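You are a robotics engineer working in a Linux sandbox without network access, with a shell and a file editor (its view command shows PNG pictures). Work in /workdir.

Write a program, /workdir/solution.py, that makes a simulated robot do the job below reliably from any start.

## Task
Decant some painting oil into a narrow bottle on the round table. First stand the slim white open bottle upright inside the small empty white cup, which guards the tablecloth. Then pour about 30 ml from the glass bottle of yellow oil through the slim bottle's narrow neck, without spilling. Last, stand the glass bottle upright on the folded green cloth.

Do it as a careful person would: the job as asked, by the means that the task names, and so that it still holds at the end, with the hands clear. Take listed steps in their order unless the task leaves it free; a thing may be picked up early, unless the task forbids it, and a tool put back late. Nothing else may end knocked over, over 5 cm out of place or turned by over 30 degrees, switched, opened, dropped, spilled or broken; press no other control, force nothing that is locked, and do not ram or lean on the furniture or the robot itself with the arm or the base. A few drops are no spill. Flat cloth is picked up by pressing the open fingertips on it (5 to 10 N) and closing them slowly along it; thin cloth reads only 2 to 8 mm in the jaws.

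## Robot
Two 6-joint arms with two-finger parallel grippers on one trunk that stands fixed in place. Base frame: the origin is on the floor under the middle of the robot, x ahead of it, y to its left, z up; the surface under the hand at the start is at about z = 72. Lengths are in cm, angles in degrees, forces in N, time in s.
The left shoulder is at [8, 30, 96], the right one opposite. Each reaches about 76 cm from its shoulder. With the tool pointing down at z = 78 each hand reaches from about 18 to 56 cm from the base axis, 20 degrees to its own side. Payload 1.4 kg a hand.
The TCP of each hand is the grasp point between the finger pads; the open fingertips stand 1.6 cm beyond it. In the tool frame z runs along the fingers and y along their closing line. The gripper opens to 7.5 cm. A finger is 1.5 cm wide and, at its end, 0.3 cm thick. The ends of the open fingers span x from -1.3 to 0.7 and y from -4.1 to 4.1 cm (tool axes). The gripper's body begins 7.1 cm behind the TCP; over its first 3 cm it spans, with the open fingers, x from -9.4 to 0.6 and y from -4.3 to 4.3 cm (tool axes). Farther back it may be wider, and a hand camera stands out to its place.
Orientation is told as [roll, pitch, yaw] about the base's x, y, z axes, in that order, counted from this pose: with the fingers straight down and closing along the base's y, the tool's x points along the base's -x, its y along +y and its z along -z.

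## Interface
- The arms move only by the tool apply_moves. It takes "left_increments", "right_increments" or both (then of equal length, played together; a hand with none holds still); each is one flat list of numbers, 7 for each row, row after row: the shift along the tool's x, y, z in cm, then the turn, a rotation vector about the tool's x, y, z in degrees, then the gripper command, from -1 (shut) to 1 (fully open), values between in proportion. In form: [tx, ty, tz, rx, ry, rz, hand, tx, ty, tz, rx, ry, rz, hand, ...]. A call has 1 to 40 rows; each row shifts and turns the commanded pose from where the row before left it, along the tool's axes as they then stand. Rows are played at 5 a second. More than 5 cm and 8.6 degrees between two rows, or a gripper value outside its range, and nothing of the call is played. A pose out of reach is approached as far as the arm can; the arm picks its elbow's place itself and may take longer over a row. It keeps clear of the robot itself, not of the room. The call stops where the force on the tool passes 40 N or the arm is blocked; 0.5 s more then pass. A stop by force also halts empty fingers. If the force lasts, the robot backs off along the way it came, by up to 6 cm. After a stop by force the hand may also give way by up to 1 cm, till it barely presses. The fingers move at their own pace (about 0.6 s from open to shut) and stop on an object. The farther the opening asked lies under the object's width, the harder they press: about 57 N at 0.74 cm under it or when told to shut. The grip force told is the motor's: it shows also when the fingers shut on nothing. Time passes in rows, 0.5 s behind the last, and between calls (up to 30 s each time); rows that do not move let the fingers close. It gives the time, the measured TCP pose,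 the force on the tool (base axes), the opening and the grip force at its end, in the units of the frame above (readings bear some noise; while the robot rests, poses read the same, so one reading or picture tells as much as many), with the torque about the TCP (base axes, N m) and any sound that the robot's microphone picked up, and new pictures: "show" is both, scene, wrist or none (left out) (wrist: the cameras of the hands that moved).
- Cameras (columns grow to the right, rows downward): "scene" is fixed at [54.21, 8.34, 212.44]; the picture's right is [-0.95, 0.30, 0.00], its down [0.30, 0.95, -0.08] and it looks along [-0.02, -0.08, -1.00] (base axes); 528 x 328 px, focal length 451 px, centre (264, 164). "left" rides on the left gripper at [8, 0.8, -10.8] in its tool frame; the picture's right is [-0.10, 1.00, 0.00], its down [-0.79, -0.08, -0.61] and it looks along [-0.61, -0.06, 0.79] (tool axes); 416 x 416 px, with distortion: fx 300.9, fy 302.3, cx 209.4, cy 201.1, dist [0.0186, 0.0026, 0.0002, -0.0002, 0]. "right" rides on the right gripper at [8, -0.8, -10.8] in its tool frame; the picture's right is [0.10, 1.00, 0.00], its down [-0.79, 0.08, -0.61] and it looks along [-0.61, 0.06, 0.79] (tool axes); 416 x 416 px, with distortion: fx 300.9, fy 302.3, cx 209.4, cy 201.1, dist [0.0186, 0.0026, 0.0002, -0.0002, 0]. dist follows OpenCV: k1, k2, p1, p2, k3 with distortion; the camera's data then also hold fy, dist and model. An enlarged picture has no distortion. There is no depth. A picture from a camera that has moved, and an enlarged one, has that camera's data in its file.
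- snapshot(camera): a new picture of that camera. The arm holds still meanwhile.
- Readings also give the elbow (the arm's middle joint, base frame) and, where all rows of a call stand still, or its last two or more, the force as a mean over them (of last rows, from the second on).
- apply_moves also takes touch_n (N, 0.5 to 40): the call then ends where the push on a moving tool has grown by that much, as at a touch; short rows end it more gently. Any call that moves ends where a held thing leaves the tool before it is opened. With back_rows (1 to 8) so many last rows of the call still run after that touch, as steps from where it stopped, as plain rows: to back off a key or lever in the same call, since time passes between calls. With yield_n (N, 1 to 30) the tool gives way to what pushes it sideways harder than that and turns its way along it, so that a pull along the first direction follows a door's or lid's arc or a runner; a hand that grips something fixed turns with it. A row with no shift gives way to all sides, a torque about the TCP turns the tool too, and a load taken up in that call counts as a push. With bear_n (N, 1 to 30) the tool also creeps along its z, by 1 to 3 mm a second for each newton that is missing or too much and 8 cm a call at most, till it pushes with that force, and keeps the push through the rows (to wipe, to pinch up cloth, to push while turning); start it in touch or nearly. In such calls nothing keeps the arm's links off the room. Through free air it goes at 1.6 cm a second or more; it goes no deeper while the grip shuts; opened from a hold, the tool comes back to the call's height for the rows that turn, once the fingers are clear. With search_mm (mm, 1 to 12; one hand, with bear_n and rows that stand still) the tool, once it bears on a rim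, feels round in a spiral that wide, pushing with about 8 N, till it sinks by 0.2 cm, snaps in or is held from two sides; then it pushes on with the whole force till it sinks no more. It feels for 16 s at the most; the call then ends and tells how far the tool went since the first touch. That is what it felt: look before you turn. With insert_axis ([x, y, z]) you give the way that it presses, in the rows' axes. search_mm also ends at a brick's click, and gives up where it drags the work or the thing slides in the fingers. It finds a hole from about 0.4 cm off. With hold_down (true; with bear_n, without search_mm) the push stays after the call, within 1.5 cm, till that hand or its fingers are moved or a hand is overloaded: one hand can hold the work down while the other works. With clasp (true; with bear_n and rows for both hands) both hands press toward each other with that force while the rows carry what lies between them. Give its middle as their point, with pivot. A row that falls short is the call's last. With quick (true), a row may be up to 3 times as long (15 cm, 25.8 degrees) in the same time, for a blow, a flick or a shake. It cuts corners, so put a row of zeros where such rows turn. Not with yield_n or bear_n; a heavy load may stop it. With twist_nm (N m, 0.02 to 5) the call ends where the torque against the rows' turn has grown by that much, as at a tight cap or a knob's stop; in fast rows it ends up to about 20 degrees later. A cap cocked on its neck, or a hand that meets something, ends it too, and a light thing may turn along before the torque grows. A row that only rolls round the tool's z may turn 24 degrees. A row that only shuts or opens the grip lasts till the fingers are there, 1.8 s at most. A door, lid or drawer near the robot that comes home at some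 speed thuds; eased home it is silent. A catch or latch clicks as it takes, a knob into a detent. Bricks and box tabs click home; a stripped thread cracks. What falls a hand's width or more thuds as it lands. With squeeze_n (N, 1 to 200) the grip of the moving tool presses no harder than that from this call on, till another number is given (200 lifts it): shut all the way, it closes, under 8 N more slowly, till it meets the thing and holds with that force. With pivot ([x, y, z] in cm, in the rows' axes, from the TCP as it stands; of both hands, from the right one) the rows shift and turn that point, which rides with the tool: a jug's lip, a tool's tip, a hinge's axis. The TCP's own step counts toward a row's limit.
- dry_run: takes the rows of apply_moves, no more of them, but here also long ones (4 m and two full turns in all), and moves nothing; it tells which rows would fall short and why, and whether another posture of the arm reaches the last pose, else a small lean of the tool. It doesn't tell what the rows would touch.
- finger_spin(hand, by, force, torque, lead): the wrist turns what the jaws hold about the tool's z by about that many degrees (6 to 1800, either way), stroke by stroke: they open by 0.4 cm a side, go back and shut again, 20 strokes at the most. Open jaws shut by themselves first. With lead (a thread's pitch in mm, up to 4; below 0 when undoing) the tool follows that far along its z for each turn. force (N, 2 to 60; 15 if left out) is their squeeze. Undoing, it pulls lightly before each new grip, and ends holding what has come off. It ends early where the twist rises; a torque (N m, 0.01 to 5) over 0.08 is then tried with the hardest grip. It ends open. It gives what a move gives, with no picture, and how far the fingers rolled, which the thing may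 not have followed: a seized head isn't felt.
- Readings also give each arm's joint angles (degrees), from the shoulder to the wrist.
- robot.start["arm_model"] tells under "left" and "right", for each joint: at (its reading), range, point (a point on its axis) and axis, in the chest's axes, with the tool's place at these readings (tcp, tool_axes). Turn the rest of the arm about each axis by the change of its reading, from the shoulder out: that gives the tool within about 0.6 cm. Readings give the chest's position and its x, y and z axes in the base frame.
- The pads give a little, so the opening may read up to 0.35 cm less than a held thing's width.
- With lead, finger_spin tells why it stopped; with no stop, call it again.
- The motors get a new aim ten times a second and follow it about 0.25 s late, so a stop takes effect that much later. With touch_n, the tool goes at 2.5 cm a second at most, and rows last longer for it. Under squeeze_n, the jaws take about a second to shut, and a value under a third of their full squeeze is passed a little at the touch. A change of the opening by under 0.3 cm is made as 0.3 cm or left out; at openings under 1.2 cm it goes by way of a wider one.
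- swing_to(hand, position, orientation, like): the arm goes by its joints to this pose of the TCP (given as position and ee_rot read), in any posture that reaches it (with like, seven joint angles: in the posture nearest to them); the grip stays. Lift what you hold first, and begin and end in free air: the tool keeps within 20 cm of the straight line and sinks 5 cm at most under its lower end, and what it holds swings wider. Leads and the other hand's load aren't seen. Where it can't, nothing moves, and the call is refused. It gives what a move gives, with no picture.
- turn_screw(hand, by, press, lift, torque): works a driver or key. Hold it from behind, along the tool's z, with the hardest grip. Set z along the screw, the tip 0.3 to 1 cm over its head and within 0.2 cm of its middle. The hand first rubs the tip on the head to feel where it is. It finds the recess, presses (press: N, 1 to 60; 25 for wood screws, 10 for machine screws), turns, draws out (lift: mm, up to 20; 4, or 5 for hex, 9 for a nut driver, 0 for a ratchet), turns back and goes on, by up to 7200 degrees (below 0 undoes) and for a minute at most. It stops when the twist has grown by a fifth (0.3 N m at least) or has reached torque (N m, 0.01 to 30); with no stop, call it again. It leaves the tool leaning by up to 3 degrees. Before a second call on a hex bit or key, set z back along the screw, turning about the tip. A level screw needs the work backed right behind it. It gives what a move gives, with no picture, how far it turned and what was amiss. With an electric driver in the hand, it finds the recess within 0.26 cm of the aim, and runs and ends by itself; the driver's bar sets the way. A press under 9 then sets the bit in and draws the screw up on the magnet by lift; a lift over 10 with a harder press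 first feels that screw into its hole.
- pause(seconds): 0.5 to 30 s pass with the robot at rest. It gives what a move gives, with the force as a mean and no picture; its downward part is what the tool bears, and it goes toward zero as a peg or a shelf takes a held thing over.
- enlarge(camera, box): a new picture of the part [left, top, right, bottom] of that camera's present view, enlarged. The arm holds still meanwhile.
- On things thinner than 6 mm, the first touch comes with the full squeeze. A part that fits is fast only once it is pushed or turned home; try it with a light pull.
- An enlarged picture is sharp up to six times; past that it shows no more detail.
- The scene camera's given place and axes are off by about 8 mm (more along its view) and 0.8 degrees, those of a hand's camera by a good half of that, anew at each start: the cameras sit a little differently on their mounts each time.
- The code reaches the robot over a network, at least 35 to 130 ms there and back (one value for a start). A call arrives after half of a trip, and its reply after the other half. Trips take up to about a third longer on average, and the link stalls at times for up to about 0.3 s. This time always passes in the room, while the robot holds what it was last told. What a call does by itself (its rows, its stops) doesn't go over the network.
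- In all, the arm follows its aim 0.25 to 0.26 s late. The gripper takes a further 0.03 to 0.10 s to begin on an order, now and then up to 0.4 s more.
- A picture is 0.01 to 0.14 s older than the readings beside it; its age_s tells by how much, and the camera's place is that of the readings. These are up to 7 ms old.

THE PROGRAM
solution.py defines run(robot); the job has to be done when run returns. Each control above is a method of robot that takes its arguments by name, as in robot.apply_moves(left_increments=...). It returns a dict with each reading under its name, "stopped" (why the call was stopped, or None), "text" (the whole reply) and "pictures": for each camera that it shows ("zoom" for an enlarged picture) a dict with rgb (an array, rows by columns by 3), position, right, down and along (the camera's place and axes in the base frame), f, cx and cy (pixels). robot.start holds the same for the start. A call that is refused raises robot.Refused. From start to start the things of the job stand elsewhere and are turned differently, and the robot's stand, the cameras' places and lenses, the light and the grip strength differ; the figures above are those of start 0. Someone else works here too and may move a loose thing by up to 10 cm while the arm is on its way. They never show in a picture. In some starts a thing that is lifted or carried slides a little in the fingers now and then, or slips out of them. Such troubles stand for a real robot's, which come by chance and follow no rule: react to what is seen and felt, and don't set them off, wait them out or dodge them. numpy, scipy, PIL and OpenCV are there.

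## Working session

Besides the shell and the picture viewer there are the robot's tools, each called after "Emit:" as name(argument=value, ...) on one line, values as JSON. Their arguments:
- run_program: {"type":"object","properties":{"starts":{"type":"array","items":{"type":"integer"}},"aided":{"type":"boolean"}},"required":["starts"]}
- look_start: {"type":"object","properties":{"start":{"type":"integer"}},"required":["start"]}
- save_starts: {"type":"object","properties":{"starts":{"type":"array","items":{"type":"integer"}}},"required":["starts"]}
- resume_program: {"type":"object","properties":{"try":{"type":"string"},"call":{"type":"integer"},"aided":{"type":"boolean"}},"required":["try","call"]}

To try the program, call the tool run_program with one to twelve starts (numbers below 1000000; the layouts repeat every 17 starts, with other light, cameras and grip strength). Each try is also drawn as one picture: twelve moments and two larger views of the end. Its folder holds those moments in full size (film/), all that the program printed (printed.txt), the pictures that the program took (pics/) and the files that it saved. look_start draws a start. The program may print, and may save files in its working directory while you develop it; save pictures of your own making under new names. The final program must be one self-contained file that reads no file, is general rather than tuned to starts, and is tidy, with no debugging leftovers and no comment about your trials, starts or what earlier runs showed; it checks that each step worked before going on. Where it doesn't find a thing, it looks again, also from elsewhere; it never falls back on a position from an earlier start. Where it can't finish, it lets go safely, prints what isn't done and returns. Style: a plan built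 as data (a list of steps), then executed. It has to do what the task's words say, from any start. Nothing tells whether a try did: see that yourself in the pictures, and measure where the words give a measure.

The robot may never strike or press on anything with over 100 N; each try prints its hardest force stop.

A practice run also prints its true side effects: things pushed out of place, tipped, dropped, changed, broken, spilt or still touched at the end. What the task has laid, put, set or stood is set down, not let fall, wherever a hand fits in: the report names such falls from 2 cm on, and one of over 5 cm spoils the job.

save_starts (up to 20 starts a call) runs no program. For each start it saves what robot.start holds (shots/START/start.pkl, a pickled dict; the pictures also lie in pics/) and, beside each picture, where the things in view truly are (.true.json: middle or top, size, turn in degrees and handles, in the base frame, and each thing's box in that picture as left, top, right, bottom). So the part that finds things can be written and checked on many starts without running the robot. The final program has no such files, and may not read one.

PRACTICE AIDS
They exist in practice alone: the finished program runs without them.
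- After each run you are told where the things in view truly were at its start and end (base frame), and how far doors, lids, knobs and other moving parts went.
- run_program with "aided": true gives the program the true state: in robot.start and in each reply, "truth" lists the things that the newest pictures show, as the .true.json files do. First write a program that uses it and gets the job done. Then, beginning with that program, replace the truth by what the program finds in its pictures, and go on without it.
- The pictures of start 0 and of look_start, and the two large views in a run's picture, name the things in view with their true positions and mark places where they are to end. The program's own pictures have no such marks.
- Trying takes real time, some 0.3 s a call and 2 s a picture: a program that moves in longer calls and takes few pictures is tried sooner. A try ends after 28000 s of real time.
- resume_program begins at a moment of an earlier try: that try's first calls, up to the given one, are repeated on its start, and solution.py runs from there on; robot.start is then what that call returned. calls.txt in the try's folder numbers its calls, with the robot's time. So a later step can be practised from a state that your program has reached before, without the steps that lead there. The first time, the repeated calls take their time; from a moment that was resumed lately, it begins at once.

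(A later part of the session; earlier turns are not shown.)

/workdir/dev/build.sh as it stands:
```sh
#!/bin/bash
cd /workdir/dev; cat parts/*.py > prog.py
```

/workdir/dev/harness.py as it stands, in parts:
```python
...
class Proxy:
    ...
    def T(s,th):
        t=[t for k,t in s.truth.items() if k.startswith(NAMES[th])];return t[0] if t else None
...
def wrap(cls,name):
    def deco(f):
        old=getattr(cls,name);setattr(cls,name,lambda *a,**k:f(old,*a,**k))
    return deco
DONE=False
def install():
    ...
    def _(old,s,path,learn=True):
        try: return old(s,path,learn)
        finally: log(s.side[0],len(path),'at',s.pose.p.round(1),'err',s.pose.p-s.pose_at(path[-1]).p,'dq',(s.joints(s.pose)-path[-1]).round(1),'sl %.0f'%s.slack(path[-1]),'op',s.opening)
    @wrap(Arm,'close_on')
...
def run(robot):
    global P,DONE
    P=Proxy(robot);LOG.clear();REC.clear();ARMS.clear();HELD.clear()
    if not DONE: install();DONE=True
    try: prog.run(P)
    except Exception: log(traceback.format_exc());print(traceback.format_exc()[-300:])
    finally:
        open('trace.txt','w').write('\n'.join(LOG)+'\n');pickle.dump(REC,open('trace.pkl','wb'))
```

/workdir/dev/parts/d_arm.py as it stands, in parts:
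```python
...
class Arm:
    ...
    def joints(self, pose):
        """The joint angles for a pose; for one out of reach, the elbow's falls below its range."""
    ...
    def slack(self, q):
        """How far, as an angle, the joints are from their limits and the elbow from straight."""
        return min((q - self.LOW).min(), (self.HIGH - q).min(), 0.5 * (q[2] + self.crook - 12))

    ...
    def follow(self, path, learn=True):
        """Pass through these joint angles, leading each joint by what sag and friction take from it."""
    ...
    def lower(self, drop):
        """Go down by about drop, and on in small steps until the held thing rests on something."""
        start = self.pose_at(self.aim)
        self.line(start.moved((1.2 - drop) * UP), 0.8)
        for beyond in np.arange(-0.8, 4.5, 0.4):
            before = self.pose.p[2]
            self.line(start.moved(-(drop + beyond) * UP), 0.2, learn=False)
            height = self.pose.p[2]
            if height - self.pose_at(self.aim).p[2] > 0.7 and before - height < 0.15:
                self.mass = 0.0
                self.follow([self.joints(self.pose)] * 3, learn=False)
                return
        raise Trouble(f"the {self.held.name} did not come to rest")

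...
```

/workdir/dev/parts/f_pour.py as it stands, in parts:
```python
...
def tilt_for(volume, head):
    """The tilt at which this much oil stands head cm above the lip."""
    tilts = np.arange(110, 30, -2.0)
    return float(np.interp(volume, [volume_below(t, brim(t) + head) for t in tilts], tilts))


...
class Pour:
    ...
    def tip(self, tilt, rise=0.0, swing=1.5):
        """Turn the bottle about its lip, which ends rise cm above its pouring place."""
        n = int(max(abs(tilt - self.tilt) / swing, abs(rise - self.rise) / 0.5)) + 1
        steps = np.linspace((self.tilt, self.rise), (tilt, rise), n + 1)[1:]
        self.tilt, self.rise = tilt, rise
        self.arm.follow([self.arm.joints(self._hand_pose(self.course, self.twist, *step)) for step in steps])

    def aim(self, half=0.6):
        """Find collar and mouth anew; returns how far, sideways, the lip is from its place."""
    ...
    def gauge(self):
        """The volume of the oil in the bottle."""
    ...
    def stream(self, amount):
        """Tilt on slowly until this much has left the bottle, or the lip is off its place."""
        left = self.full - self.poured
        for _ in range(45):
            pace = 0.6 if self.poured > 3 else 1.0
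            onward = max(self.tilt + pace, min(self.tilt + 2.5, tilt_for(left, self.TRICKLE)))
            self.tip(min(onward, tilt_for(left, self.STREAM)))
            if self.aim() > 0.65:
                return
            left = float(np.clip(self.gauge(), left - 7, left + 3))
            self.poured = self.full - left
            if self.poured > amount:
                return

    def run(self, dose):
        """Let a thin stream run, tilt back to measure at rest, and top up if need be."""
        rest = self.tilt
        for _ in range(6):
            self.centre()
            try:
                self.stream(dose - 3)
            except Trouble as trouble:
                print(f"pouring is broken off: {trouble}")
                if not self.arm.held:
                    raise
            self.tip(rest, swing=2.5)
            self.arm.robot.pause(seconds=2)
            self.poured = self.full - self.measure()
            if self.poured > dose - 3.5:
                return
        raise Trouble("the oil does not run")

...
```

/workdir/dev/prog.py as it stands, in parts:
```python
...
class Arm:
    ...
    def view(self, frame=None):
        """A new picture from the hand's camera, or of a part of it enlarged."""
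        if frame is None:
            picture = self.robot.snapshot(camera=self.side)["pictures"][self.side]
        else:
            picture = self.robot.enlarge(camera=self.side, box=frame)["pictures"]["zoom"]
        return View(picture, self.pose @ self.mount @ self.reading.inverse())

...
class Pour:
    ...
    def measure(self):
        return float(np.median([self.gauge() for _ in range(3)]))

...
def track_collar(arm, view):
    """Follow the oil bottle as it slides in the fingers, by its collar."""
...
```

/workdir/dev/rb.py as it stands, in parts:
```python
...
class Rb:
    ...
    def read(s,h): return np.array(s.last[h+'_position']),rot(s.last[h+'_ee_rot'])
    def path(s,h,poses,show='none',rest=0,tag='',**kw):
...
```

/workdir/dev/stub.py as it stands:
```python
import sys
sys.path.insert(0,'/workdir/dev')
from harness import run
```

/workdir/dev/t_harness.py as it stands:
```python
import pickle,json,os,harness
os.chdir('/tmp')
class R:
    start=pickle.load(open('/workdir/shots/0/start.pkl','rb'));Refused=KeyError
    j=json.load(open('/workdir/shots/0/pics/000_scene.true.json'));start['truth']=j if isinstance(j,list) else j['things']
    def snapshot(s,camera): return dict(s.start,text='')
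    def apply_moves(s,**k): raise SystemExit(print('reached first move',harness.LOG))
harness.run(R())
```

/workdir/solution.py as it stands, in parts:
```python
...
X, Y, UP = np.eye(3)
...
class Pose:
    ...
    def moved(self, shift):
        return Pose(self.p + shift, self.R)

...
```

```bash
cd /workdir/dev; ./build.sh; cp ../solution.py stub.py; cp prog.py ../solution.py; cat multi.py show.py replay.py | head -150
```

```text
"""multi.py cols scale RUN:n[,n..] ...   (prefix r to rerun locate)"""
import sys
from replay import *
ims=[]
for a in sys.argv[3:]:
    run,ns=a.lstrip('r').split('=');R=load(run.replace('/','_start'))
    for r in select(R,ns.split(',')):
        if a[0]=='r': redo(r)
        ims.append(draw(r,float(sys.argv[2])*(416/528 if r['pic']['rgb'].shape[1]==528 else 1)))
sheet(ims,int(sys.argv[1]))
"""show.py RUN cols scale n n n | n:m:step  -> overlays of the pictures taken at those calls"""
import pickle,glob,sys
import prog
from draw import *
def load(run): return pickle.load(open((glob.glob(f'/workdir/runs/{run}/trace.pkl') or glob.glob(f'/workdir/runs/{run}*/trace.pkl'))[0],'rb'))
def draw(r,k=1):
    v=View(r['pic'],Pose(*r['corr']));it=[];tx=str(r['n'])
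    for m,col in zip(r['marks'],[(255,0,0),(0,255,0),(0,0,255),(255,0,255)]*3):
        if 'thing' in m: it.append((getattr(prog,m['thing']).shape,Pose(*m['seen']),col));tx+=' %.2f/%.2f'%(m['score'],m['q'])
        elif 'spot' in m:
            th=getattr(prog,m['name']);it.append((th.shape or th.cues[0].shape,Pose(m['spot']),col))
        else:
            c=Pose(*m['bottle']);a=c.R[:,2];side=unit(np.cross(UP,a));side*=np.sign(side@(v.eye-c.p));o=c.at(12.1)+m['level']*UP;u=unit(a*[1,1,0])
            it.append((np.array([o-d*u+w*side for d,w in((4.2,2.7),(3.6,2.7),(2.5,2.5),(1.6,2.1))]),Pose(),(0,255,255)));tx+=' L%.2f'%m['level']
    return overlay(r['pic'],v,it,k,tx)
if __name__=='__main__':
    R=load(sys.argv[1]);sel=[]
    for a in sys.argv[4:]:
        if ':' in a:
            b=[int(x) for x in a.split(':')];sel+=[r for r in R if b[0]<=r['n']<=b[1]][::b[2] if len(b)>2 else 1]
        else: sel+=[r for r in R if r['n']==int(a)]
    sheet([draw(r,float(sys.argv[3])*(416/528 if r['pic']['rgb'].shape[1]==528 else 1)) for r in sel],int(sys.argv[2]))
"""replay.py RUN [cols scale n | n:m[:step]]: rerun the recorded locate calls with the present code."""
import sys,time
from show import *
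np.set_printoptions(suppress=True,linewidth=200,precision=2)
def select(R,args):
    sel=[]
    for a in args:
        if ':' in a:
            b=[int(x) for x in a.split(':')];sel+=[r for r in R if b[0]<=r['n']<=b[1]][::b[2] if len(b)>2 else 1]
        else: sel+=[r for r in R if r['n']==int(a)]
    return sel
def redo(r,quiet=False):
    v=View(r['pic'],Pose(*r['corr']))
    for m in r['marks']:
        if 'thing' not in m: continue
        t0=time.time();old=Pose(*m['seen']);E=Pose(*m['expected'])
        try: f=v.locate(getattr(prog,m['thing']),E,m['pivot'],m['spread'],*m['axes'])
        except Trouble as e: print(r['n'],m['thing'],'FAIL','was q %.2f'%m['q']);continue
        if not quiet: print(r['n'],m['thing'],'q %.2f (was %.2f)'%(f.quality,m['q']),'d',f.place-E.p,'top moved',f.seen.at(12)-old.at(12),'%.2fs'%(time.time()-t0))
        m['seen']=(f.seen.p,f.seen.R);m['q']=f.quality
if __name__=='__main__':
    R=load(sys.argv[1]);sel=select(R,sys.argv[4:]) if len(sys.argv)>4 else R
    for r in sel: redo(r)
    if len(sys.argv)>4: sheet([draw(r,float(sys.argv[3])) for r in sel],int(sys.argv[2]))
```

Emit:
run_program(starts=[11])

```text
start 11: the program ran to its end; ended at 220 s after 132 calls; force stops 0; side effects: none; picture: runs/021_start11/film.png
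truly, at the start (base frame, cm): empty varnish bottle middle [70.5, 8.6, 79.5], turned -90.0 degrees; mixing cup top [58.3, 5.7, 72.4], turned -159.0 degrees; linseed oil bottle middle [46.5, -7.6, 79.1], turned 129.0 degrees; folded cleaning cloth middle [62.4, -20.7, 73.0], turned -68.0 degrees; white bottle cap middle [37.5, -9.2, 73.1], turned -135.0 degrees; water tub middle [53.9, -51.9, 78.2], turned -153.0 degrees; mixing cup middle [58.3, 5.7, 75.5], turned -159.0 degrees; paint tube middle [68.8, -41.5, 72.7], turned 130.0 degrees; tube cap middle [72.4, -38.4, 73.1], turned 130.0 degrees; paint tube middle [70.3, -43.2, 72.7], turned 130.0 degrees; tube cap middle [73.9, -40.2, 73.1], turned 130.0 degrees; paint tube middle [71.9, -45.0, 72.7], turned 130.0 degrees; narrow white paintbrush middle [76.3, 18.2, 79.2], turned -157.0 degrees; paint tube middle [73.2, -46.9, 72.7], turned 130.0 degrees; wide orange flat paintbrush middle [79.6, 25.2, 83.9], turned -107.0 degrees; orange bottle cap middle [69.3, -5.7, 73.2], turned -135.0 degrees
truly, at the end (base frame, cm): empty varnish bottle middle [58.9, 5.6, 79.9], turned -83.0 degrees; mixing cup top [58.3, 5.7, 72.4], turned -159.0 degrees; linseed oil bottle middle [62.1, -19.6, 81.2], turned 108.0 degrees; folded cleaning cloth middle [62.4, -20.7, 73.0], turned -68.0 degrees; white bottle cap middle [37.5, -9.2, 73.1], turned -135.0 degrees; water tub middle [53.9, -51.9, 78.2], turned -153.0 degrees
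find the things
pick up the slim bottle
stand the slim bottle in the cup
see that it stands upright
pick up the oil bottle
pour 30 ml into the slim bottle
stand the oil bottle on the cloth
take the hands clear
done, with about 29 ml poured
```

View /workdir/runs/021_start11/film.png

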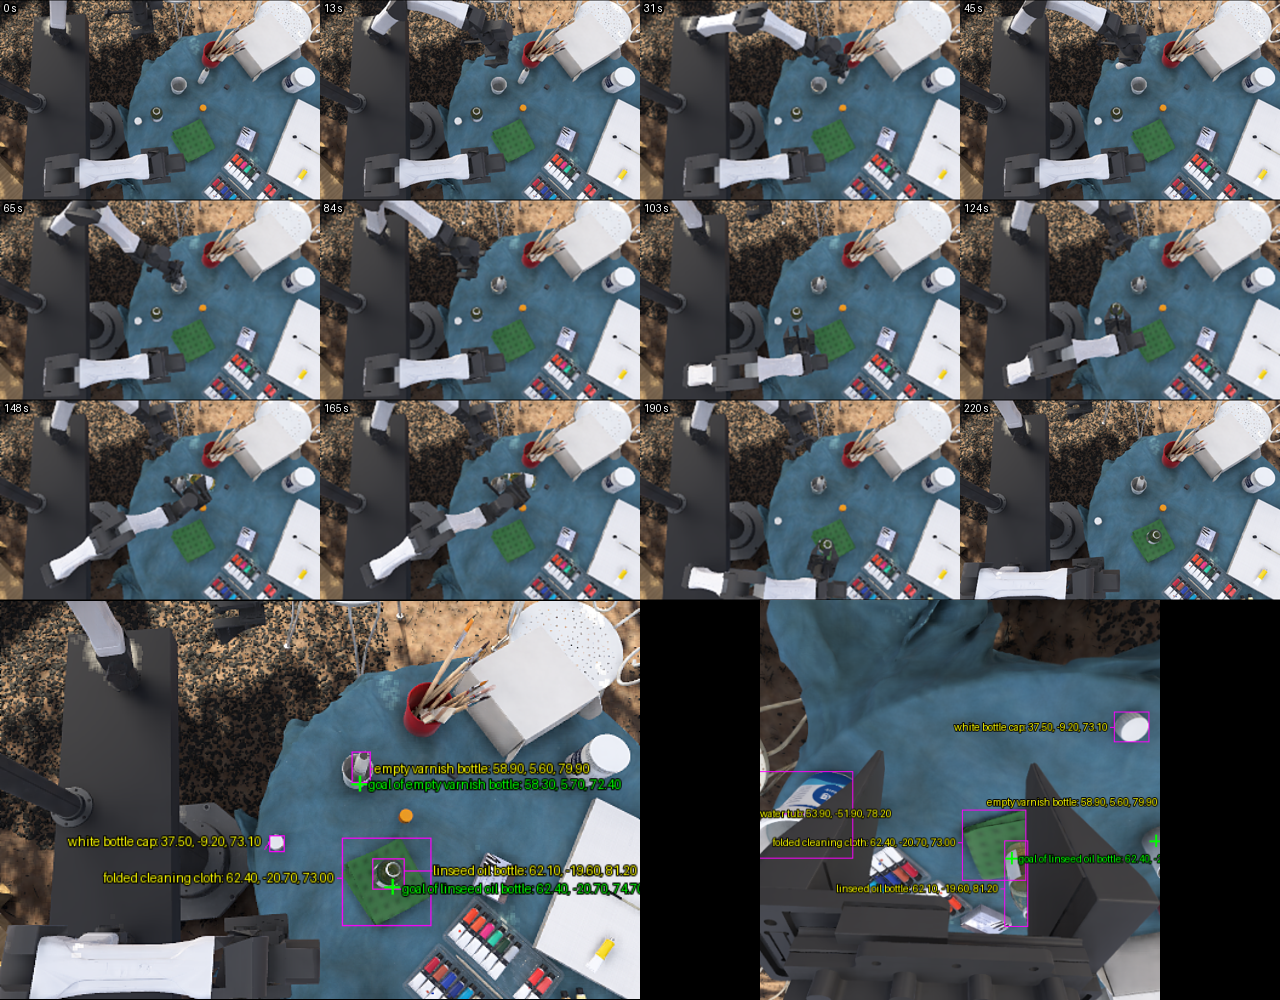

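```bash
cd /workdir; ls runs/021_start11 runs/021_start11/film; cat runs/021_start11/printed.txt | tail -5
```

```text
runs/021_start11:
calls.txt
film
film.png
pics
printed.txt
solution.py

runs/021_start11/film:
00_0s.png
01_13s.png
02_31s.png
03_45s.png
04_65s.png
05_84s.png
06_103s.png
07_124s.png
08_148s.png
09_165s.png
10_190s.png
11_220s.png
pick up the oil bottle
pour 30 ml into the slim bottle
stand the oil bottle on the cloth
take the hands clear
done, with about 29 ml poured
```

```bash
cd /workdir; grep -n "" runs/020_start4/trace.txt | awk '/stand the slim/,/pick up the oil/' | cut -c1-230; grep -n "" runs/020_start4/trace.txt | awk '/stand the oil/,0' | cut -c1-230
```

```text
18:13 t34 ## stand the slim bottle in the cup
19:14 t39 l 20 at [60.5 10.  87.2] err [-0.16  0.26 -0.34] dq [0.2 0.1 0.3 0.3 0.  0.1] sl 12 op 2.91
20:15 t39 watch 0.67 0.79 0.86 oil  [ 42.3 -13.4]e[ 1.5 -0. ] cup [63.3  1.1]e[ 1.3 -0. ] gree [ 58.8 -20.9]e[ 1.6 -0. ]
21:16 t39   inhand true-own [0.22 0.16 0.67] tilt 31 own 31
22:16 t39   see CUP sc 0.72 q 0.75 (0.75 0.75) d [ 1.36  0.03 -0.37] lean [-0.3  1.8  0. ] true-place [-0.09 -0.05  0.37]
23:17 t39   inhand true-own [0.27 0.18 0.68] tilt 31 own 30
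24:17 t39   flanks q 0.79 foot [ 0.19 -0.08  0.02] d [-0.04 -0.12  0.02]
25:18 t46 l 24 at [64.6  1.1 91.4] err [-0.07 -0.14 -0.04] dq [-0.2  0.1 -0.1  0.1  0.4  0. ] sl 22 op 2.91
26:19 t49 l 10 at [64.6  1.2 85.7] err [-0.14 -0.03 -0.21] dq [-0.1  0.   0.2  0.   0.   0.1] sl 24 op 2.91
27:20 t49   inhand true-own [0.42 0.58 1.38] tilt 2 own 0
28:20 t49   flanks q 0.64 foot [ 0.2  -0.03  0.  ] d [-0.05 -0.08  0.  ]
29:20 t49   see RIM sc 0.75 q 0.90 (0.90 0.45) d [ 0.6   0.43 -0.52] lean [ 0.  -0.1  0. ] true-place [-0.69 -0.47  0.88]
30:21 t51 l 3 at [65.5  1.5 86.1] err [-0.02 -0.15  0.19] dq [-0.1 -0.2  0.3 -0.5  0.1 -0.3] sl 23 op 2.91
31:22 t51   inhand true-own [0.39 0.45 1.28] tilt 1 own 0
32:22 t51   flanks q 0.71 foot [ 0.17 -0.13  0.  ] d [-0.08 -0.17 -0.  ]
33:22 t51   see RIM sc 0.67 q 1.00 (1.00 1.00) d [ 0.21 -0.05 -0.03] lean [-0. -0. -0.] true-place [-0.89 -0.42  0.91]
34:23 t53 l 5 at [65.4  2.  82. ] err [-0.07  0.32 -0.38] dq [ 0.2  0.1  0.2  0.2 -0.   0.2] sl 24 op 2.91
35:24 t55 l 2 at [65.7  1.4 82.6] err [ 0.24 -0.22  0.55] dq [-0.1 -0.1 -0.5 -0.2 -0.1  0.1] sl 24 op 2.91
36:25 t56 l 2 at [65.7  1.7 81.9] err [0.18 0.02 0.3 ] dq [ 0.1 -0.1 -0.1 -0.3  0.  -0. ] sl 24 op 2.91
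37:26 t58 l 2 at [65.5  1.6 81.4] err [ 0.03 -0.04  0.25] dq [-0.  -0.2  0.1 -0.  -0.   0.2] sl 24 op 2.91
38:27 t59 l 2 at [65.6  1.5 81.1] err [ 0.1  -0.13  0.27] dq [-0.1 -0.1 -0.4  0.2  0.   0.1] sl 24 op 2.91
39:28 t60 l 2 at [65.7  1.5 81. ] err [ 0.24 -0.11  0.56] dq [ 0.  -0.3 -0.2 -0.3 -0.1  0.1] sl 24 op 2.91
40:29 t62 l 2 at [65.9  1.5 80.9] err [ 0.43 -0.11  0.94] dq [ 0.1 -0.5 -0.  -1.1 -0.1 -0. ] sl 24 op 2.91
41:30 t63 l 3 at [65.9  1.6 81. ] err [0.02 0.02 0.01] dq [-0.   0.  -0.   0.   0.1 -0. ] sl 24 op 2.91
42:32 t68 l 8 at [63.5  2.7 90.5] err [ 0.   -0.16  0.37] dq [-0.1 -0.3  0.  -0.2 -0.3  0.1] sl 28 op 7.49
43:32 t68 ## see that it stands upright
44:33 t72 l 15 at [53.3  6.9 86.7] err [0.19 0.03 0.19] dq [ 0.2  0.1 -0.5  0.2 -0.2  0.2] sl 24 op 7.49
45:34 t72   see CUP sc 0.78 q 0.88 (0.88 0.88) d [-1.02 -0.03  0.38] lean [-0.3 -1.1 -0. ] true-place [ 0.13 -0.39  0.53]
46:34 t72   see NECK sc 0.48 q 0.72 (0.72 0.72) d [0.36 0.24 0.14] lean [ 0.1  0.5 -0. ] 
47:34 t72 ## pick up the oil bottle
189:107 t159 ## stand the oil bottle on the cloth
190:108 t159 watch 0.40 0.59 cup [64.7  1.4]e[-0.1 -0.3] gree [ 59.7 -21.5]e[0.7 0.6]
191:109 t167 r 30 at [ 59.7 -20.4  88.5] err [ 0.18 -0.15  0.16] dq [-0.1 -0.4  0.2 -0.6 -0.5  0.2] sl 14 op 5.62
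192:110 t167   inhand true-own [-0.77 -0.5  -1.1 ] tilt 4 own 1
193:110 t167 CLOTH 0.36 [ 0.94  0.24 -9.26] true [  1.1  -1.1 -14.3]
194:111 t167   inhand true-own [-0.77 -0.5  -1.1 ] tilt 4 own 1
195:111 t167   see COLLAR sc 0.39 q 0.97 (0.97 0.97) d [-0.05 -0.03 -0.33] lean [ 0. -0.  0.] 
196:111 t167 SLID oil bottle [-0.04  0.05  0.33] 0.05
197:112 t170 r 8 at [ 59.5 -20.1  82.6] err [-0.03  0.14 -0.13] dq [ 0.1 -0.2  0.8 -1.   0.3  0.4] sl 15 op 5.62
198:113 t171 r 3 at [ 59.6 -20.3  82.6] err [ 0.08 -0.02  0.27] dq [-0.  -0.1 -0.3  0.3  0.2 -0. ] sl 15 op 5.62
199:114 t173 r 3 at [ 59.8 -20.2  82.5] err [0.31 0.1  0.62] dq [ 0.1 -0.2 -0.8  0.2  0.4  0.3] sl 15 op 5.62
200:115 t174 r 3 at [ 59.8 -20.3  82.5] err [ 0.25 -0.05  1.04] dq [-0.2 -0.3 -1.   1.   1.3 -0.3] sl 15 op 5.62
201:116 t176 r 3 at [ 59.8 -20.4  82.5] err [ 0.02 -0.12 -0.03] dq [-0.1  0.1 -0.1  0.1 -0.1 -0. ] sl 15 op 5.62
202:117 t178 MOVED linseed oil bottle [ 59.4 -19.7  81.4] -> [ 59.8 -18.7  81.2] tilt 0
203:118 t180 r 9 at [ 59.5 -22.7  92.4] err [ 0.08 -0.17 -0.07] dq [-0.1  0.2 -0.3  0.1 -0.2  0.1] sl 10 op 7.49
204:119 t180   see OIL sc 0.70 q 0.85 (0.85 0.13) d [0.19 1.2  0.03] lean [-0.1 -0.3 -0. ] true-place [-0.15  0.63 -0.98]
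205:119 t180 ## take the hands clear
206:120 t186 l 22 at [30.9 32.8 99.1] err [-0.13 -0.24  0.13] dq [-0.2 -0.3  0.   0.3 -0.4 -0. ] sl 9 op 7.49
207:121 t192 r 24 at [ 31.1 -32.8  99.3] err [0.11 0.18 0.33] dq [ 0.1 -0.3 -0.6  0.3  0.5  0.2] sl 8 op 7.49
208:121 t192 ## done, with about 27 ml poured
```

```bash
cd /workdir; grep -n "" runs/020_start4/trace.txt | awk '/pour 30/,/stand the oil/' | grep -v "see COLLAR\|inhand\|see BAND" | cut -c1-200
```

```text
63:48 t102 ## pour 30 ml into the slim bottle
64:49 t102 watch 0.53 0.84 cup [63.9  0.9]e[0.7 0.2] gree [ 59.7 -21.5]e[0.7 0.6]
65:50 t108 l 23 at [60.3 14.9 85.4] err [ 0.2  -0.02  0.03] dq [-0.1 -0.2  0.4 -0.9  0.6 -0.5] sl 11 op 7.49
66:51 t108   see CUP sc 0.78 q 0.88 (0.88 0.46) d [0.65 0.31 0.66] lean [-2.1  1.4  0. ] true-place [ 0.   -0.09 -0.13]
67:51 t108   see NECK sc 0.51 q 0.69 (0.69 0.07) d [0.6  0.41 0.03] lean [-0.4  0.2  0. ] 
68:52 t111 l 7 at [59.  16.7 85.5] err [-0.11 -0.14 -0.48] dq [-0.1  0.7 -0.3  0.2 -0.1  0.2] sl 17 op 7.49
69:53 t111   see CUP sc 0.80 q 0.89 (0.89 0.89) d [0.12 0.23 0.04] lean [ 0.4 -0.1  0. ] true-place [-0.12 -0.32 -0.17]
70:53 t111   see NECK sc 0.55 q 0.78 (0.78 0.18) d [ 0.57  0.28 -0.09] lean [-0.5  0.3  0. ] 
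71:53 t111 STANCE 150 15 58 watch [-10.38  27.97  -0.63]
72:56 t124 r 44 at [71.3 -2.  90.7] err [-0.24  0.1  -0.25] dq [ 0.1 -0.2  0.5  0.2  0.1  0.1] sl 12 op 5.62
75:57 t124 SLID oil bottle [-0.26 -0.02  0.21] 0.08
76:57 t124   see NECK sc 0.20 q 0.94 (0.94 0.96) d [ 0.27 -0.73 -1.34] lean [-1.6 -0.2 -0. ] 
77:57 t124 AIM gap [ 0.18 -0.24  5.3 ] tilt 57.5 mouth [65.47  0.82 88.26] true [ 0.21 -0.33  5.7 ] tilt 56
79:58 t124 GAUGE tilt 57.5 level -1.66 head -1.88 V 194.8 off [-0.4   0.76 -0.82] 
80:59 t128 r 5 at [71.8 -2.6 87.9] err [-0.09  0.04 -0.41] dq [ 0.1  0.2  0.2 -0.1 -0.2  0. ] sl 15 op 5.62
83:60 t128   see NECK sc 0.49 q 0.88 (0.88 0.88) d [ 0.07  0.08 -0.21] lean [-0.8  0.3 -0. ] 
84:60 t128 AIM gap [-0.33  0.08  2.  ] tilt 62.8 mouth [65.54  0.9  88.05] true [-0.33 -0.15  2.2 ] tilt 62
86:61 t128 GAUGE tilt 62.8 level -1.32 head -1.31 V 194.1 off [-0.43  0.79 -0.68] 
87:62 t130 r 4 at [71.9 -2.6 87.6] err [-0.23  0.01 -0.34] dq [ 0.1 -0.2  0.7  0.  -0.   0.1] sl 16 op 5.62
90:63 t130   see NECK sc 0.65 q 0.79 (0.79 0.79) d [ 0.04 -0.02 -0.1 ] lean [-0.9 -0.  -0. ] 
91:63 t130 AIM gap [-0.21  0.09  1.25] tilt 67.5 mouth [65.59  0.87 87.94] true [-0.19 -0.14  1.41] tilt 66
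93:64 t130 GAUGE tilt 67.5 level -1.00 head -0.79 V 193.0 off [-0.45  0.8  -0.62] 
94:65 t132 r 3 at [72.3 -2.8 88.1] err [ 0.08 -0.07  0.11] dq [-0.1  0.  -0.3  0.3  0.1  0. ] sl 17 op 5.62
97:66 t132   see NECK sc 0.50 q 0.77 (0.77 0.79) d [-0.02  0.05  0.01] lean [-1.3  0.2 -0. ] 
98:66 t132 AIM gap [-0.6   0.05  1.3 ] tilt 71.6 mouth [65.56  0.93 87.95] true [-0.61 -0.2   1.52] tilt 70
100:67 t132 GAUGE tilt 71.6 level -0.65 head -0.26 V 193.8 off [-0.49  0.8  -0.62] 
102:68 t132 GAUGE tilt 71.6 level -0.66 head -0.27 V 193.4 off [-0.49  0.8  -0.62] 
104:69 t132 GAUGE tilt 71.6 level -0.65 head -0.26 V 193.8 off [-0.48  0.79 -0.62] 
106:70 t132 GAUGE tilt 71.6 level -0.65 head -0.26 V 193.8 off [-0.48  0.78 -0.62] 
109:71 t132   see NECK sc 0.49 q 0.77 (0.77 0.78) d [ 0.01 -0.   -0.01] lean [-1.   0.1 -0. ] 
110:71 t132 AIM gap [-0.59  0.05  1.32] tilt 71.6 mouth [65.57  0.92 87.94] true [-0.52 -0.15  1.52] tilt 70
111:72 t135 r 2 at [72.4 -2.6 88.3] err [ 0.13  0.04 -0.06] dq [-0.   0.4 -0.9  0.5  0.  -0.2] sl 18 op 5.62
114:73 t135   see NECK sc 0.48 q 0.78 (0.78 0.78) d [-0.02  0.07 -0.06] lean [-1.3  0.1 -0. ] 
115:73 t135 AIM gap [-0.59 -0.05  1.19] tilt 74.2 mouth [65.55  1.   87.88] true [-0.59 -0.33  1.34] tilt 73
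117:74 t135 GAUGE tilt 74.2 level -0.47 head 0.03 V 192.1 off [-0.48  0.77 -0.59] poured 1.8
118:75 t137 r 2 at [72.3 -2.6 88.2] err [ 0.08 -0.03 -0.37] dq [ 0.   0.5 -0.4  0.1 -0.2  0.1] sl 18 op 5.62
121:76 t137   see NECK sc 0.47 q 0.76 (0.76 0.76) d [-0.01  0.02  0.  ] lean [-0.9  0.2 -0. ] 
122:76 t137 AIM gap [-0.55 -0.04  0.85] tilt 76.1 mouth [65.54  1.01 87.88] true [-0.47 -0.32  0.99] tilt 75
124:77 t137 GAUGE tilt 76.1 level -0.32 head 0.26 V 191.4 off [-0.48  0.76 -0.56] poured 2.5
125:78 t139 r 1 at [72.2 -2.6 88.2] err [-0.09 -0.04 -0.51] dq [-0.   0.3  0.   0.2  0.1 -0.1] sl 18 op 5.62
128:79 t139   see NECK sc 0.48 q 0.79 (0.79 0.79) d [-0.02  0.03 -0.01] lean [-0.9  0.1 -0. ] 
129:79 t139 AIM gap [-0.43  0.1   0.74] tilt 76.9 mouth [65.52  1.05 87.87] true [-0.34 -0.09  0.87] tilt 76
131:80 t139 GAUGE tilt 76.9 level -0.27 head 0.34 V 189.7 off [-0.49  0.74 -0.57] poured 4.2
132:81 t141 r 1 at [72.2 -2.4 88.6] err [-0.04  0.12 -0.18] dq [ 0.1  0.2  0.1 -0.3 -0.2  0.1] sl 19 op 5.62
135:82 t141   see NECK sc 0.50 q 0.79 (0.79 0.79) d [-0.01  0.05  0.01] lean [-1.3  0.1 -0. ] 
136:82 t141 AIM gap [-0.39 -0.04  1.01] tilt 77.9 mouth [65.51  1.1  87.88] true [-0.32 -0.32  1.27] tilt 76
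138:83 t141 GAUGE tilt 77.9 level -0.21 head 0.44 V 188.1 off [-0.47  0.72 -0.61] poured 5.7
139:84 t142 r 1 at [72.2 -2.5 88.7] err [ 0.01  0.01 -0.1 ] dq [ 0.   0.2 -0.1 -0.2 -0.  -0.1] sl 19 op 5.62
142:85 t142   see NECK sc 0.46 q 0.78 (0.78 0.78) d [ 0.01 -0.05  0.01] lean [-1.4 -0.  -0. ] 
143:85 t142 AIM gap [-0.42 -0.05  1.07] tilt 78.6 mouth [65.52  1.05 87.89] true [-0.32 -0.31  1.34] tilt 77
145:86 t142 GAUGE tilt 78.6 level -0.19 head 0.49 V 185.4 off [-0.44  0.7  -0.57] poured 8.4
146:87 t144 r 1 at [72.  -2.6 88.8] err [-0.2  -0.04 -0.11] dq [ 0.1 -0.4  1.  -0.3 -0.2  0.2] sl 19 op 5.62
149:88 t144   see NECK sc 0.46 q 0.74 (0.74 0.74) d [ 0.    0.02 -0.03] lean [-1.2  0.1 -0. ] 
150:88 t144 AIM gap [-0.3   0.13  1.15] tilt 78.8 mouth [65.53  1.06 87.86] true [-0.24 -0.07  1.44] tilt 77
152:89 t144 GAUGE tilt 78.8 level -0.20 head 0.49 V 183.6 off [-0.45  0.69 -0.56] poured 10.2
153:90 t146 r 1 at [72.3 -2.6 89.3] err [ 0.08 -0.06  0.38] dq [-0.1 -0.3 -0.1  0.3 -0.   0.1] sl 19 op 5.62
156:91 t146   see NECK sc 0.32 q 0.83 (0.83 0.83) d [-0.   -0.03  0.04] lean [-0.7  0.1  0. ] 
157:91 t146 AIM gap [-0.53 -0.03  1.53] tilt 79.7 mouth [65.52  1.03 87.91] true [-0.45 -0.29  1.71] tilt 78
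159:92 t146 GAUGE tilt 79.7 level -0.19 head 0.54 V 179.2 off [-0.48  0.67 -0.68] poured 14.7
160:93 t147 r 1 at [72.4 -2.5 89.5] err [0.11 0.05 0.45] dq [ 0.  -0.1 -0.1 -0.6 -0.2  0. ] sl 19 op 5.62
163:94 t147   see NECK sc 0.27 q 0.82 (0.82 0.82) d [ 0.04 -0.04 -0.05] lean [-0.7  0.   0. ] 
164:94 t147 AIM gap [-0.46 -0.11  1.63] tilt 80.8 mouth [65.56  0.99 87.86] true [-0.39 -0.37  1.89] tilt 79
166:95 t147 GAUGE tilt 80.8 level -0.17 head 0.60 V 174.0 off [-0.44  0.67 -0.58] poured 19.9
167:96 t149 r 1 at [72.3 -2.6 88.9] err [-0.02  0.05 -0.16] dq [ 0.1  0.1 -0.1  0.3 -0.1 -0.1] sl 19 op 5.62
170:97 t149   see NECK sc 0.42 q 0.78 (0.78 0.78) d [-0.01  0.01  0.03] lean [-0.7  0.1 -0. ] 
171:97 t149 AIM gap [-0.42 -0.03  1.01] tilt 80.8 mouth [65.56  1.   87.89] true [-0.35 -0.24  1.19] tilt 79
173:98 t149 GAUGE tilt 80.8 level -0.22 head 0.55 V 170.8 off [-0.46  0.67 -0.6 ] poured 23.0
174:99 t151 r 1 at [72.3 -2.6 89.1] err [ 0.01  0.01 -0.1 ] dq [-0.   0.1 -0.2  0.2  0.1 -0.1] sl 19 op 5.62
177:100 t151   see NECK sc 0.40 q 0.83 (0.83 0.83) d [-0.02  0.03  0.01] lean [-0.9  0.1 -0. ] 
178:100 t151 AIM gap [-0.48  0.02  1.09] tilt 81.5 mouth [65.54  1.03 87.9 ] true [-0.44 -0.28  1.26] tilt 80
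180:101 t151 GAUGE tilt 81.5 level -0.23 head 0.57 V 166.4 off [-0.45  0.67 -0.57] poured 27.4
181:102 t153 r 4 at [72.1 -2.7 88.1] err [-0.06 -0.14  0.09] dq [-0.1 -0.4  0.7 -0.4 -0.1 -0.1] sl 17 op 5.62
183:104 t156 GAUGE tilt 71.9 level -1.17 head -0.77 V 167.2 off [-0.43  0.71 -0.59] poured 26.7
185:105 t156 GAUGE tilt 71.9 level -1.17 head -0.77 V 167.2 off [-0.44  0.73 -0.6 ] poured 26.7
187:106 t156 GAUGE tilt 71.9 level -1.17 head -0.77 V 167.2 off [-0.44  0.73 -0.59] poured 26.7
188:107 t159 r 9 at [71.8 -2.1 91.1] err [-0.02  0.19  0.75] dq [ 0.1 -0.6  0.  -0.2  0.3 -0.1] sl 13 op 5.62
189:107 t159 ## stand the oil bottle on the cloth
```

```bash
cd /workdir/dev; python - <<'E'
import re
def sub(f,a,b):
    s=open(f).read();assert s.count(a)==1,(f,a,s.count(a));open(f,'w').write(s.replace(a,b))
sub('parts/d_arm.py',"""                self.follow([self.joints(self.pose)] * 3, learn=False)
""","""                self.follow([self.joints(start.moved((height - start.p[2]) * UP))] * 3, learn=False)
""")
sub('parts/f_pour.py','''        left = self.full - self.poured
        for _ in range(45):
            pace = 0.6 if self.poured > 3 else 1.0
            onward = max(self.tilt + pace, min(self.tilt + 2.5, tilt_for(left, self.TRICKLE)))
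            self.tip(min(onward, tilt_for(left, self.STREAM)))
            if self.aim() > 0.65:
                return
            left = float(np.clip(self.gauge(), left - 7, left + 3))
            self.poured = self.full - left
            if self.poured > amount:
                return
''','''        left, flow = self.full - self.poured, 0.0
        for _ in range(45):
            pace = 0.0 if self.poured + 2.5 * flow > amount else 0.6 if self.poured > 3 else 1.0
            onward = max(self.tilt + pace, min(self.tilt + 2.5, tilt_for(left, self.TRICKLE)))
            self.tip(min(onward, tilt_for(left, self.STREAM)))
            if self.aim() > 0.65:
                return
            gone = float(np.clip(left - self.gauge(), -3, 7))
            left, flow, self.poured = left - gone, (flow + gone) / 2, self.poured + gone
            if self.poured + flow / 2 > amount:
                return
''')
sub('parts/f_pour.py','self.stream(dose - 3)','self.stream(dose)')
sub('harness.py',"""'sl %.0f'%s.slack(path[-1]),'op',s.opening)""","""'sl %.0f'%s.slack(path[-1]),'op',s.opening,*(('T',np.array(P.T(s.held)['centre']),P.T(s.held).get('tilt')) if s.held and P.T(s.held) else ()))""")
sub('harness.py',"""    if not DONE: install();DONE=True
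""","""    if not DONE:
        install();DONE=True
        if os.path.exists('/workdir/dev/extra.py'): exec(open('/workdir/dev/extra.py').read(),globals())
""")
E
./build.sh; cp stub.py ../solution.py; echo "Pour.SHORT=5.2" > extra.py; python t_harness.py | cut -c1-200
```

```text
reached first move ['0 t0 mount left [ 0.39 -0.51 -0.3 ]', '0 t0 mount right [-0.33  0.52  0.61]', '0 t0 ## find the things', '1 t0 survey 0.63 0.81 0.92 0.85 oil  [45.5  9.5]e[ 1.1 -0.2] cup [58.5 11
```

Emit:
run_program(starts=[17], aided=true)

```text
start 17: the program ran to its end; ended at 409 s after 136 calls; force stops 0; side effects: none; picture: runs/022_start17/film.png
truly, at the start (base frame, cm): empty varnish bottle middle [68.7, 18.0, 79.5], turned -38.0 degrees; mixing cup top [59.4, 11.3, 72.4], turned -166.0 degrees; linseed oil bottle middle [46.6, 9.3, 79.1], turned 124.0 degrees; folded cleaning cloth middle [54.2, -10.3, 73.0], turned -43.0 degrees; water tub middle [50.3, -41.3, 78.2], turned -153.0 degrees; mixing cup middle [59.4, 11.3, 75.5], turned -166.0 degrees; paint tube middle [65.2, -30.9, 72.7], turned 130.0 degrees; paint tube middle [66.8, -32.6, 72.7], turned 130.0 degrees; white bottle cap middle [33.9, 1.4, 73.1], turned -135.0 degrees; tube cap middle [68.8, -27.8, 73.1], turned 130.0 degrees; paint tube middle [68.4, -34.3, 72.7], turned 130.0 degrees; narrow white paintbrush middle [72.8, 28.8, 79.2], turned -157.0 degrees; tube cap middle [70.4, -29.6, 73.1], turned 130.0 degrees; paint tube middle [69.7, -36.3, 72.7], turned 130.0 degrees; tube cap middle [72.0, -31.3, 73.1], turned 130.0 degrees; red brush pot middle [73.8, 30.3, 77.0], turned -135.0 degrees
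truly, at the end (base frame, cm): empty varnish bottle middle [59.3, 11.1, 79.9], turned -52.0 degrees; mixing cup top [59.4, 11.3, 72.4], turned -166.0 degrees; linseed oil bottle middle [46.7, 9.3, 79.1], turned 124.0 degrees; folded cleaning cloth middle [54.2, -10.3, 73.0], turned -43.0 degrees; water tub middle [50.3, -41.3, 78.2], turned -153.0 degrees; white bottle cap middle [33.9, 1.4, 73.1], turned -135.0 degrees; mixing cup middle [59.4, 11.3, 75.5], turned -166.0 degrees; paint tube middle [65.2, -30.9, 72.7], turned 130.0 degrees
truly, parts that move: charcoal box tray slides from 0 (shut) to 82 (open) mm: 0 at the start, 0 to 0 on the way, 0 at the end
setback: the slim bottle's neck is not where it was expected
setback: the slim bottle's neck is not where it was expected
setback: the slim bottle's neck is not where it was expected
setback: the slim bottle's neck is not where it was expected
setback: the slim bottle's neck is not where it was expected
not done: pour 30 ml into the slim bottle; stand the oil bottle on the cloth; take the hands clear
```

```bash
cd /workdir/dev; cat extra.py; cat ../solution.py; python brief.py 022; grep -n "" ../runs/022_start17/trace.txt | awk '/stand the slim/,/see that it/' | tail -14 | cut -c1-210; grep "see NECK\|STANCE" ../runs/022_start17/trace.txt | head -8 | cut -c1-200; grep -n "" ../runs/022_start17/trace.txt | tail -12 | cut -c1-210
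```

```text
Pour.SHORT=5.2
import sys
sys.path.insert(0,'/workdir/dev')
from harness import run
===== 022_start17 136 t409 155 5 64 155 5 64 155 5 64 155 5 64 155 5 64 grips 2.89@10.3 5.75@7.2
   59 t136 ## setback: the slim bottle's neck is not where it was expected
   74 t188 ## setback: the slim bottle's neck is not where it was expected
   89 t240 ## setback: the slim bottle's neck is not where it was expected
   104 t292 ## setback: the slim bottle's neck is not where it was expected
   119 t345 ## setback: the slim bottle's neck is not where it was expected
   136 t409 ## not done: pour 30 ml into the slim bottle; stand the oil bottle on the cloth; take the hands clear
   q SLIM 0.74@8/0.49 CUP 0.73@16/0.65 RIM 0.94@21/0.91 NECK 0.03@89/0.05 OIL 0.78@43/0.47 COLLAR 0.73@117/0.52
26:20 t52 l 10 at [59.3 11.3 86.6] err [ 0.01 -0.05  0.11] dq [-0.  -0.  -0.3  0.4 -0.1 -0. ] sl 33 op 2.89 T [59.  11.2 84.3] 2
27:21 t52   inhand true-own [0.01 0.29 0.53] tilt 2 own 0
28:21 t52   flanks q 0.92 foot [0.11 0.05 0.  ] d [-0.04  0.1  -0.  ]
29:21 t52   see RIM sc 0.91 q 0.94 (0.94 0.94) d [0.23 0.21 0.13] lean [ 0.1 -0.1 -0. ] true-place [ 0.05 -0.42  0.11]
30:22 t54 l 4 at [59.3 11.4 83.6] err [ 0.07  0.04 -0.09] dq [ 0.1  0.3 -0.4  0.3 -0.1  0. ] sl 34 op 2.89 T [59.1 11.2 81.3] 2
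31:23 t55 l 2 at [59.3 11.4 83.4] err [ 0.03 -0.02  0.09] dq [-0.  -0.1  0.1 -0.2  0.1  0.2] sl 34 op 2.89 T [59.1 11.3 81.1] 1
32:24 t57 l 2 at [59.3 11.4 83.2] err [ 0.08 -0.03  0.28] dq [ 0.  -0.3  0.1 -0.2 -0.1  0. ] sl 34 op 2.89 T [59.1 11.2 80.9] 1
33:25 t58 l 2 at [59.1 11.5 82.6] err [-0.13  0.09  0.03] dq [ 0.  -0.3  0.5 -0.2  0.1 -0.1] sl 34 op 2.89 T [58.9 11.4 80.3] 1
34:26 t60 l 2 at [59.2 11.4 82.2] err [-0.01  0.07  0.07] dq [ 0.1 -0.3  0.6 -0.7 -0.1  0.1] sl 34 op 2.89 T [59.  11.3 79.9] 1
35:27 t61 l 2 at [59.4 11.4 82.2] err [0.14 0.02 0.45] dq [ 0.1 -0.5  0.3 -0.4 -0.1 -0. ] sl 35 op 2.89 T [59.2 11.2 79.9] 1
36:28 t62 l 2 at [59.7 11.2 82.2] err [ 0.46 -0.18  0.82] dq [ 0.  -0.6  0.4 -1.8 -0.1  0. ] sl 35 op 2.89 T [59.6 11.1 79.9] 2
37:29 t64 l 3 at [59.5 11.3 82.2] err [ 0.29 -0.06  0.03] dq [ 0.   0.3 -0.3 -0.7 -0.  -0. ] sl 34 op 2.89 T [59.4 11.2 79.9] 1
38:31 t69 l 9 at [57.4 12.3 92.2] err [ 0.26 -0.06  0.19] dq [ 0.   0.1 -0.2 -0.5 -0.  -0.1] sl 34 op 7.45
39:31 t69 ## see that it stands upright
33 t72   see NECK sc 0.52 q 0.74 (0.74 0.74) d [-0.15 -0.09  0.14] lean [ 0.3 -0.5 -0. ] 
50 t109   see NECK sc 0.45 q 0.65 (0.65 0.65) d [-0.22 -0.01  0.05] lean [-0.1  0.   0. ] 
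52 t112   see NECK sc 0.46 q 0.74 (0.74 0.74) d [-0.24  0.11  0.09] lean [-0.2 -0.1  0. ] 
52 t112 STANCE 155 5 64 watch [-7.36 26.88 -0.78]
57 t132   see NECK sc 0.05 q 0.13 (0.13 0.00) d [ 3.25 -0.18  3.81] lean [ 0.2  0.3 -0. ] 
59 t136   see NECK sc 0.07 q 0.04 (0.04 0.00) d [ 2.38 -0.55  3.25] lean [-0.  -0.1 -0. ] 
66 t166   see NECK sc 0.47 q 0.62 (0.62 0.62) d [-0.2   0.08  0.05] lean [-0.2 -0.1  0. ] 
68 t169   see NECK sc 0.47 q 0.68 (0.68 0.68) d [-0.27  0.19  0.08] lean [-0.4 -0.1  0. ] 
169:125 t385 r 61 at [46.7  9.6 85.2] err [ 0.12 -0.05 -0.25] dq [-0.1  0.3 -0.2 -0.1 -0.2  0.1] sl 13 op 5.75 T [46.7  9.2 85. ] 0
170:126 t387 r 6 at [46.4  9.4 80.6] err [-0.18 -0.15 -0.29] dq [-0.1  0.1  0.6 -0.1  0.2 -0.2] sl 13 op 5.75 T [46.3  9.1 80.3] 1
171:127 t389 r 2 at [46.8  9.6 80.6] err [0.18 0.01 0.14] dq [-0.1  0.1 -0.3 -0.1  0.1 -0.1] sl 13 op 5.75 T [46.7  9.3 80.3] 0
172:128 t390 r 2 at [46.7  9.6 80.2] err [0.09 0.04 0.18] dq [-0.  -0.1 -0.  -0.1  0.1  0.2] sl 13 op 5.75 T [46.6  9.3 80. ] 0
173:129 t392 r 3 at [46.8  9.7 79.8] err [0.23 0.09 0.21] dq [-0.  -0.  -0.2 -0.6  0.1 -0.2] sl 13 op 5.75 T [46.8  9.3 79.6] 1
174:130 t393 r 2 at [46.6  9.6 79.4] err [ 0.07 -0.03  0.19] dq [-0.  -0.5  0.6 -0.5 -0.1  0.1] sl 13 op 5.75 T [46.6  9.2 79.2] 0
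175:131 t395 r 3 at [46.7  9.6 79.4] err [0.14 0.05 0.58] dq [-0.1 -0.6  0.1 -0.2  0.3 -0.1] sl 13 op 5.75 T [46.7  9.3 79.2] 1
176:132 t396 r 2 at [46.9  9.7 79.4] err [0.35 0.08 0.93] dq [-0.1 -1.   0.1 -0.3  0.3  0.3] sl 13 op 5.75 T [46.8  9.4 79.2] 1
177:133 t398 r 3 at [46.7  9.6 79.4] err [ 0.14  0.03 -0.01] dq [-0.1  0.1  0.1 -0.7  0.2  0.1] sl 13 op 5.75 T [46.7  9.3 79.2] 0
178:135 t403 r 9 at [47.2  7.3 88.5] err [-0.02 -0.17 -0.83] dq [-0.2  0.8  0.3 -0.3 -0.  -0.2] sl 12 op 7.51
179:136 t409 r 25 at [ 31.  -32.9  99.3] err [-0.01  0.05  0.28] dq [-0.2 -0.2 -0.5  0.5  0.3  0.2] sl 10 op 7.51
180:136 t409 ## not done: pour 30 ml into the slim bottle; stand the oil bottle on the cloth; take the hands clear
```

```bash
cd /workdir/dev; cat > extra.py <<'E'
@wrap(Pour,'run')
def _(old,s,dose):
    s.aim=lambda *a:(prog.track_collar(s.arm,s.arm.view()),0.0)[1]
    for k in np.linspace(0.45,5.6,5)[1:]:
        s.SHORT=k;s.tip(s.tilt)
    s.full=s.measure()
    old(s,dose)
E
python t_harness.py | cut -c1-100
```

```text
reached first move ['0 t0 mount left [ 0.39 -0.51 -0.3 ]', '0 t0 mount right [-0.33  0.52  0.61]', '
```

Emit:
run_program(starts=[17], aided=true)

```text
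start 17: the program ran to its end; ended at 261 s after 132 calls; force stops 0; side effects: none; picture: runs/023_start17/film.png
truly, at the start (base frame, cm): empty varnish bottle middle [68.7, 18.0, 79.5], turned -38.0 degrees; mixing cup top [59.4, 11.3, 72.4], turned -166.0 degrees; linseed oil bottle middle [46.6, 9.3, 79.1], turned 124.0 degrees; folded cleaning cloth middle [54.2, -10.3, 73.0], turned -43.0 degrees; water tub middle [50.3, -41.3, 78.2], turned -153.0 degrees; mixing cup middle [59.4, 11.3, 75.5], turned -166.0 degrees; paint tube middle [65.2, -30.9, 72.7], turned 130.0 degrees; paint tube middle [66.8, -32.6, 72.7], turned 130.0 degrees; white bottle cap middle [33.9, 1.4, 73.1], turned -135.0 degrees; tube cap middle [68.8, -27.8, 73.1], turned 130.0 degrees; paint tube middle [68.4, -34.3, 72.7], turned 130.0 degrees; narrow white paintbrush middle [72.8, 28.8, 79.2], turned -157.0 degrees; tube cap middle [70.4, -29.6, 73.1], turned 130.0 degrees; paint tube middle [69.7, -36.3, 72.7], turned 130.0 degrees; tube cap middle [72.0, -31.3, 73.1], turned 130.0 degrees; red brush pot middle [73.8, 30.3, 77.0], turned -135.0 degrees
truly, at the end (base frame, cm): empty varnish bottle middle [59.4, 11.1, 79.9], turned -52.0 degrees; mixing cup top [59.4, 11.3, 72.4], turned -166.0 degrees; linseed oil bottle middle [56.8, -7.9, 81.2], turned 103.0 degrees; folded cleaning cloth middle [54.2, -10.3, 73.0], turned -43.0 degrees; water tub middle [50.3, -41.3, 78.2], turned -153.0 degrees; white bottle cap middle [33.9, 1.4, 73.1], turned -135.0 degrees; mixing cup middle [59.4, 11.3, 75.5], turned -166.0 degrees; paint tube middle [65.2, -30.9, 72.7], turned 130.0 degrees; paint tube middle [66.8, -32.6, 72.7], turned 130.0 degrees
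truly, parts that move: charcoal box tray slides from 0 (shut) to 82 (open) mm: 0 at the start, 0 to 0 on the way, 0 at the end
setback: the oil bottle's collar is not where it was expected
setback: the oil bottle does not line up with the cloth
done, with about 28 ml poured
```

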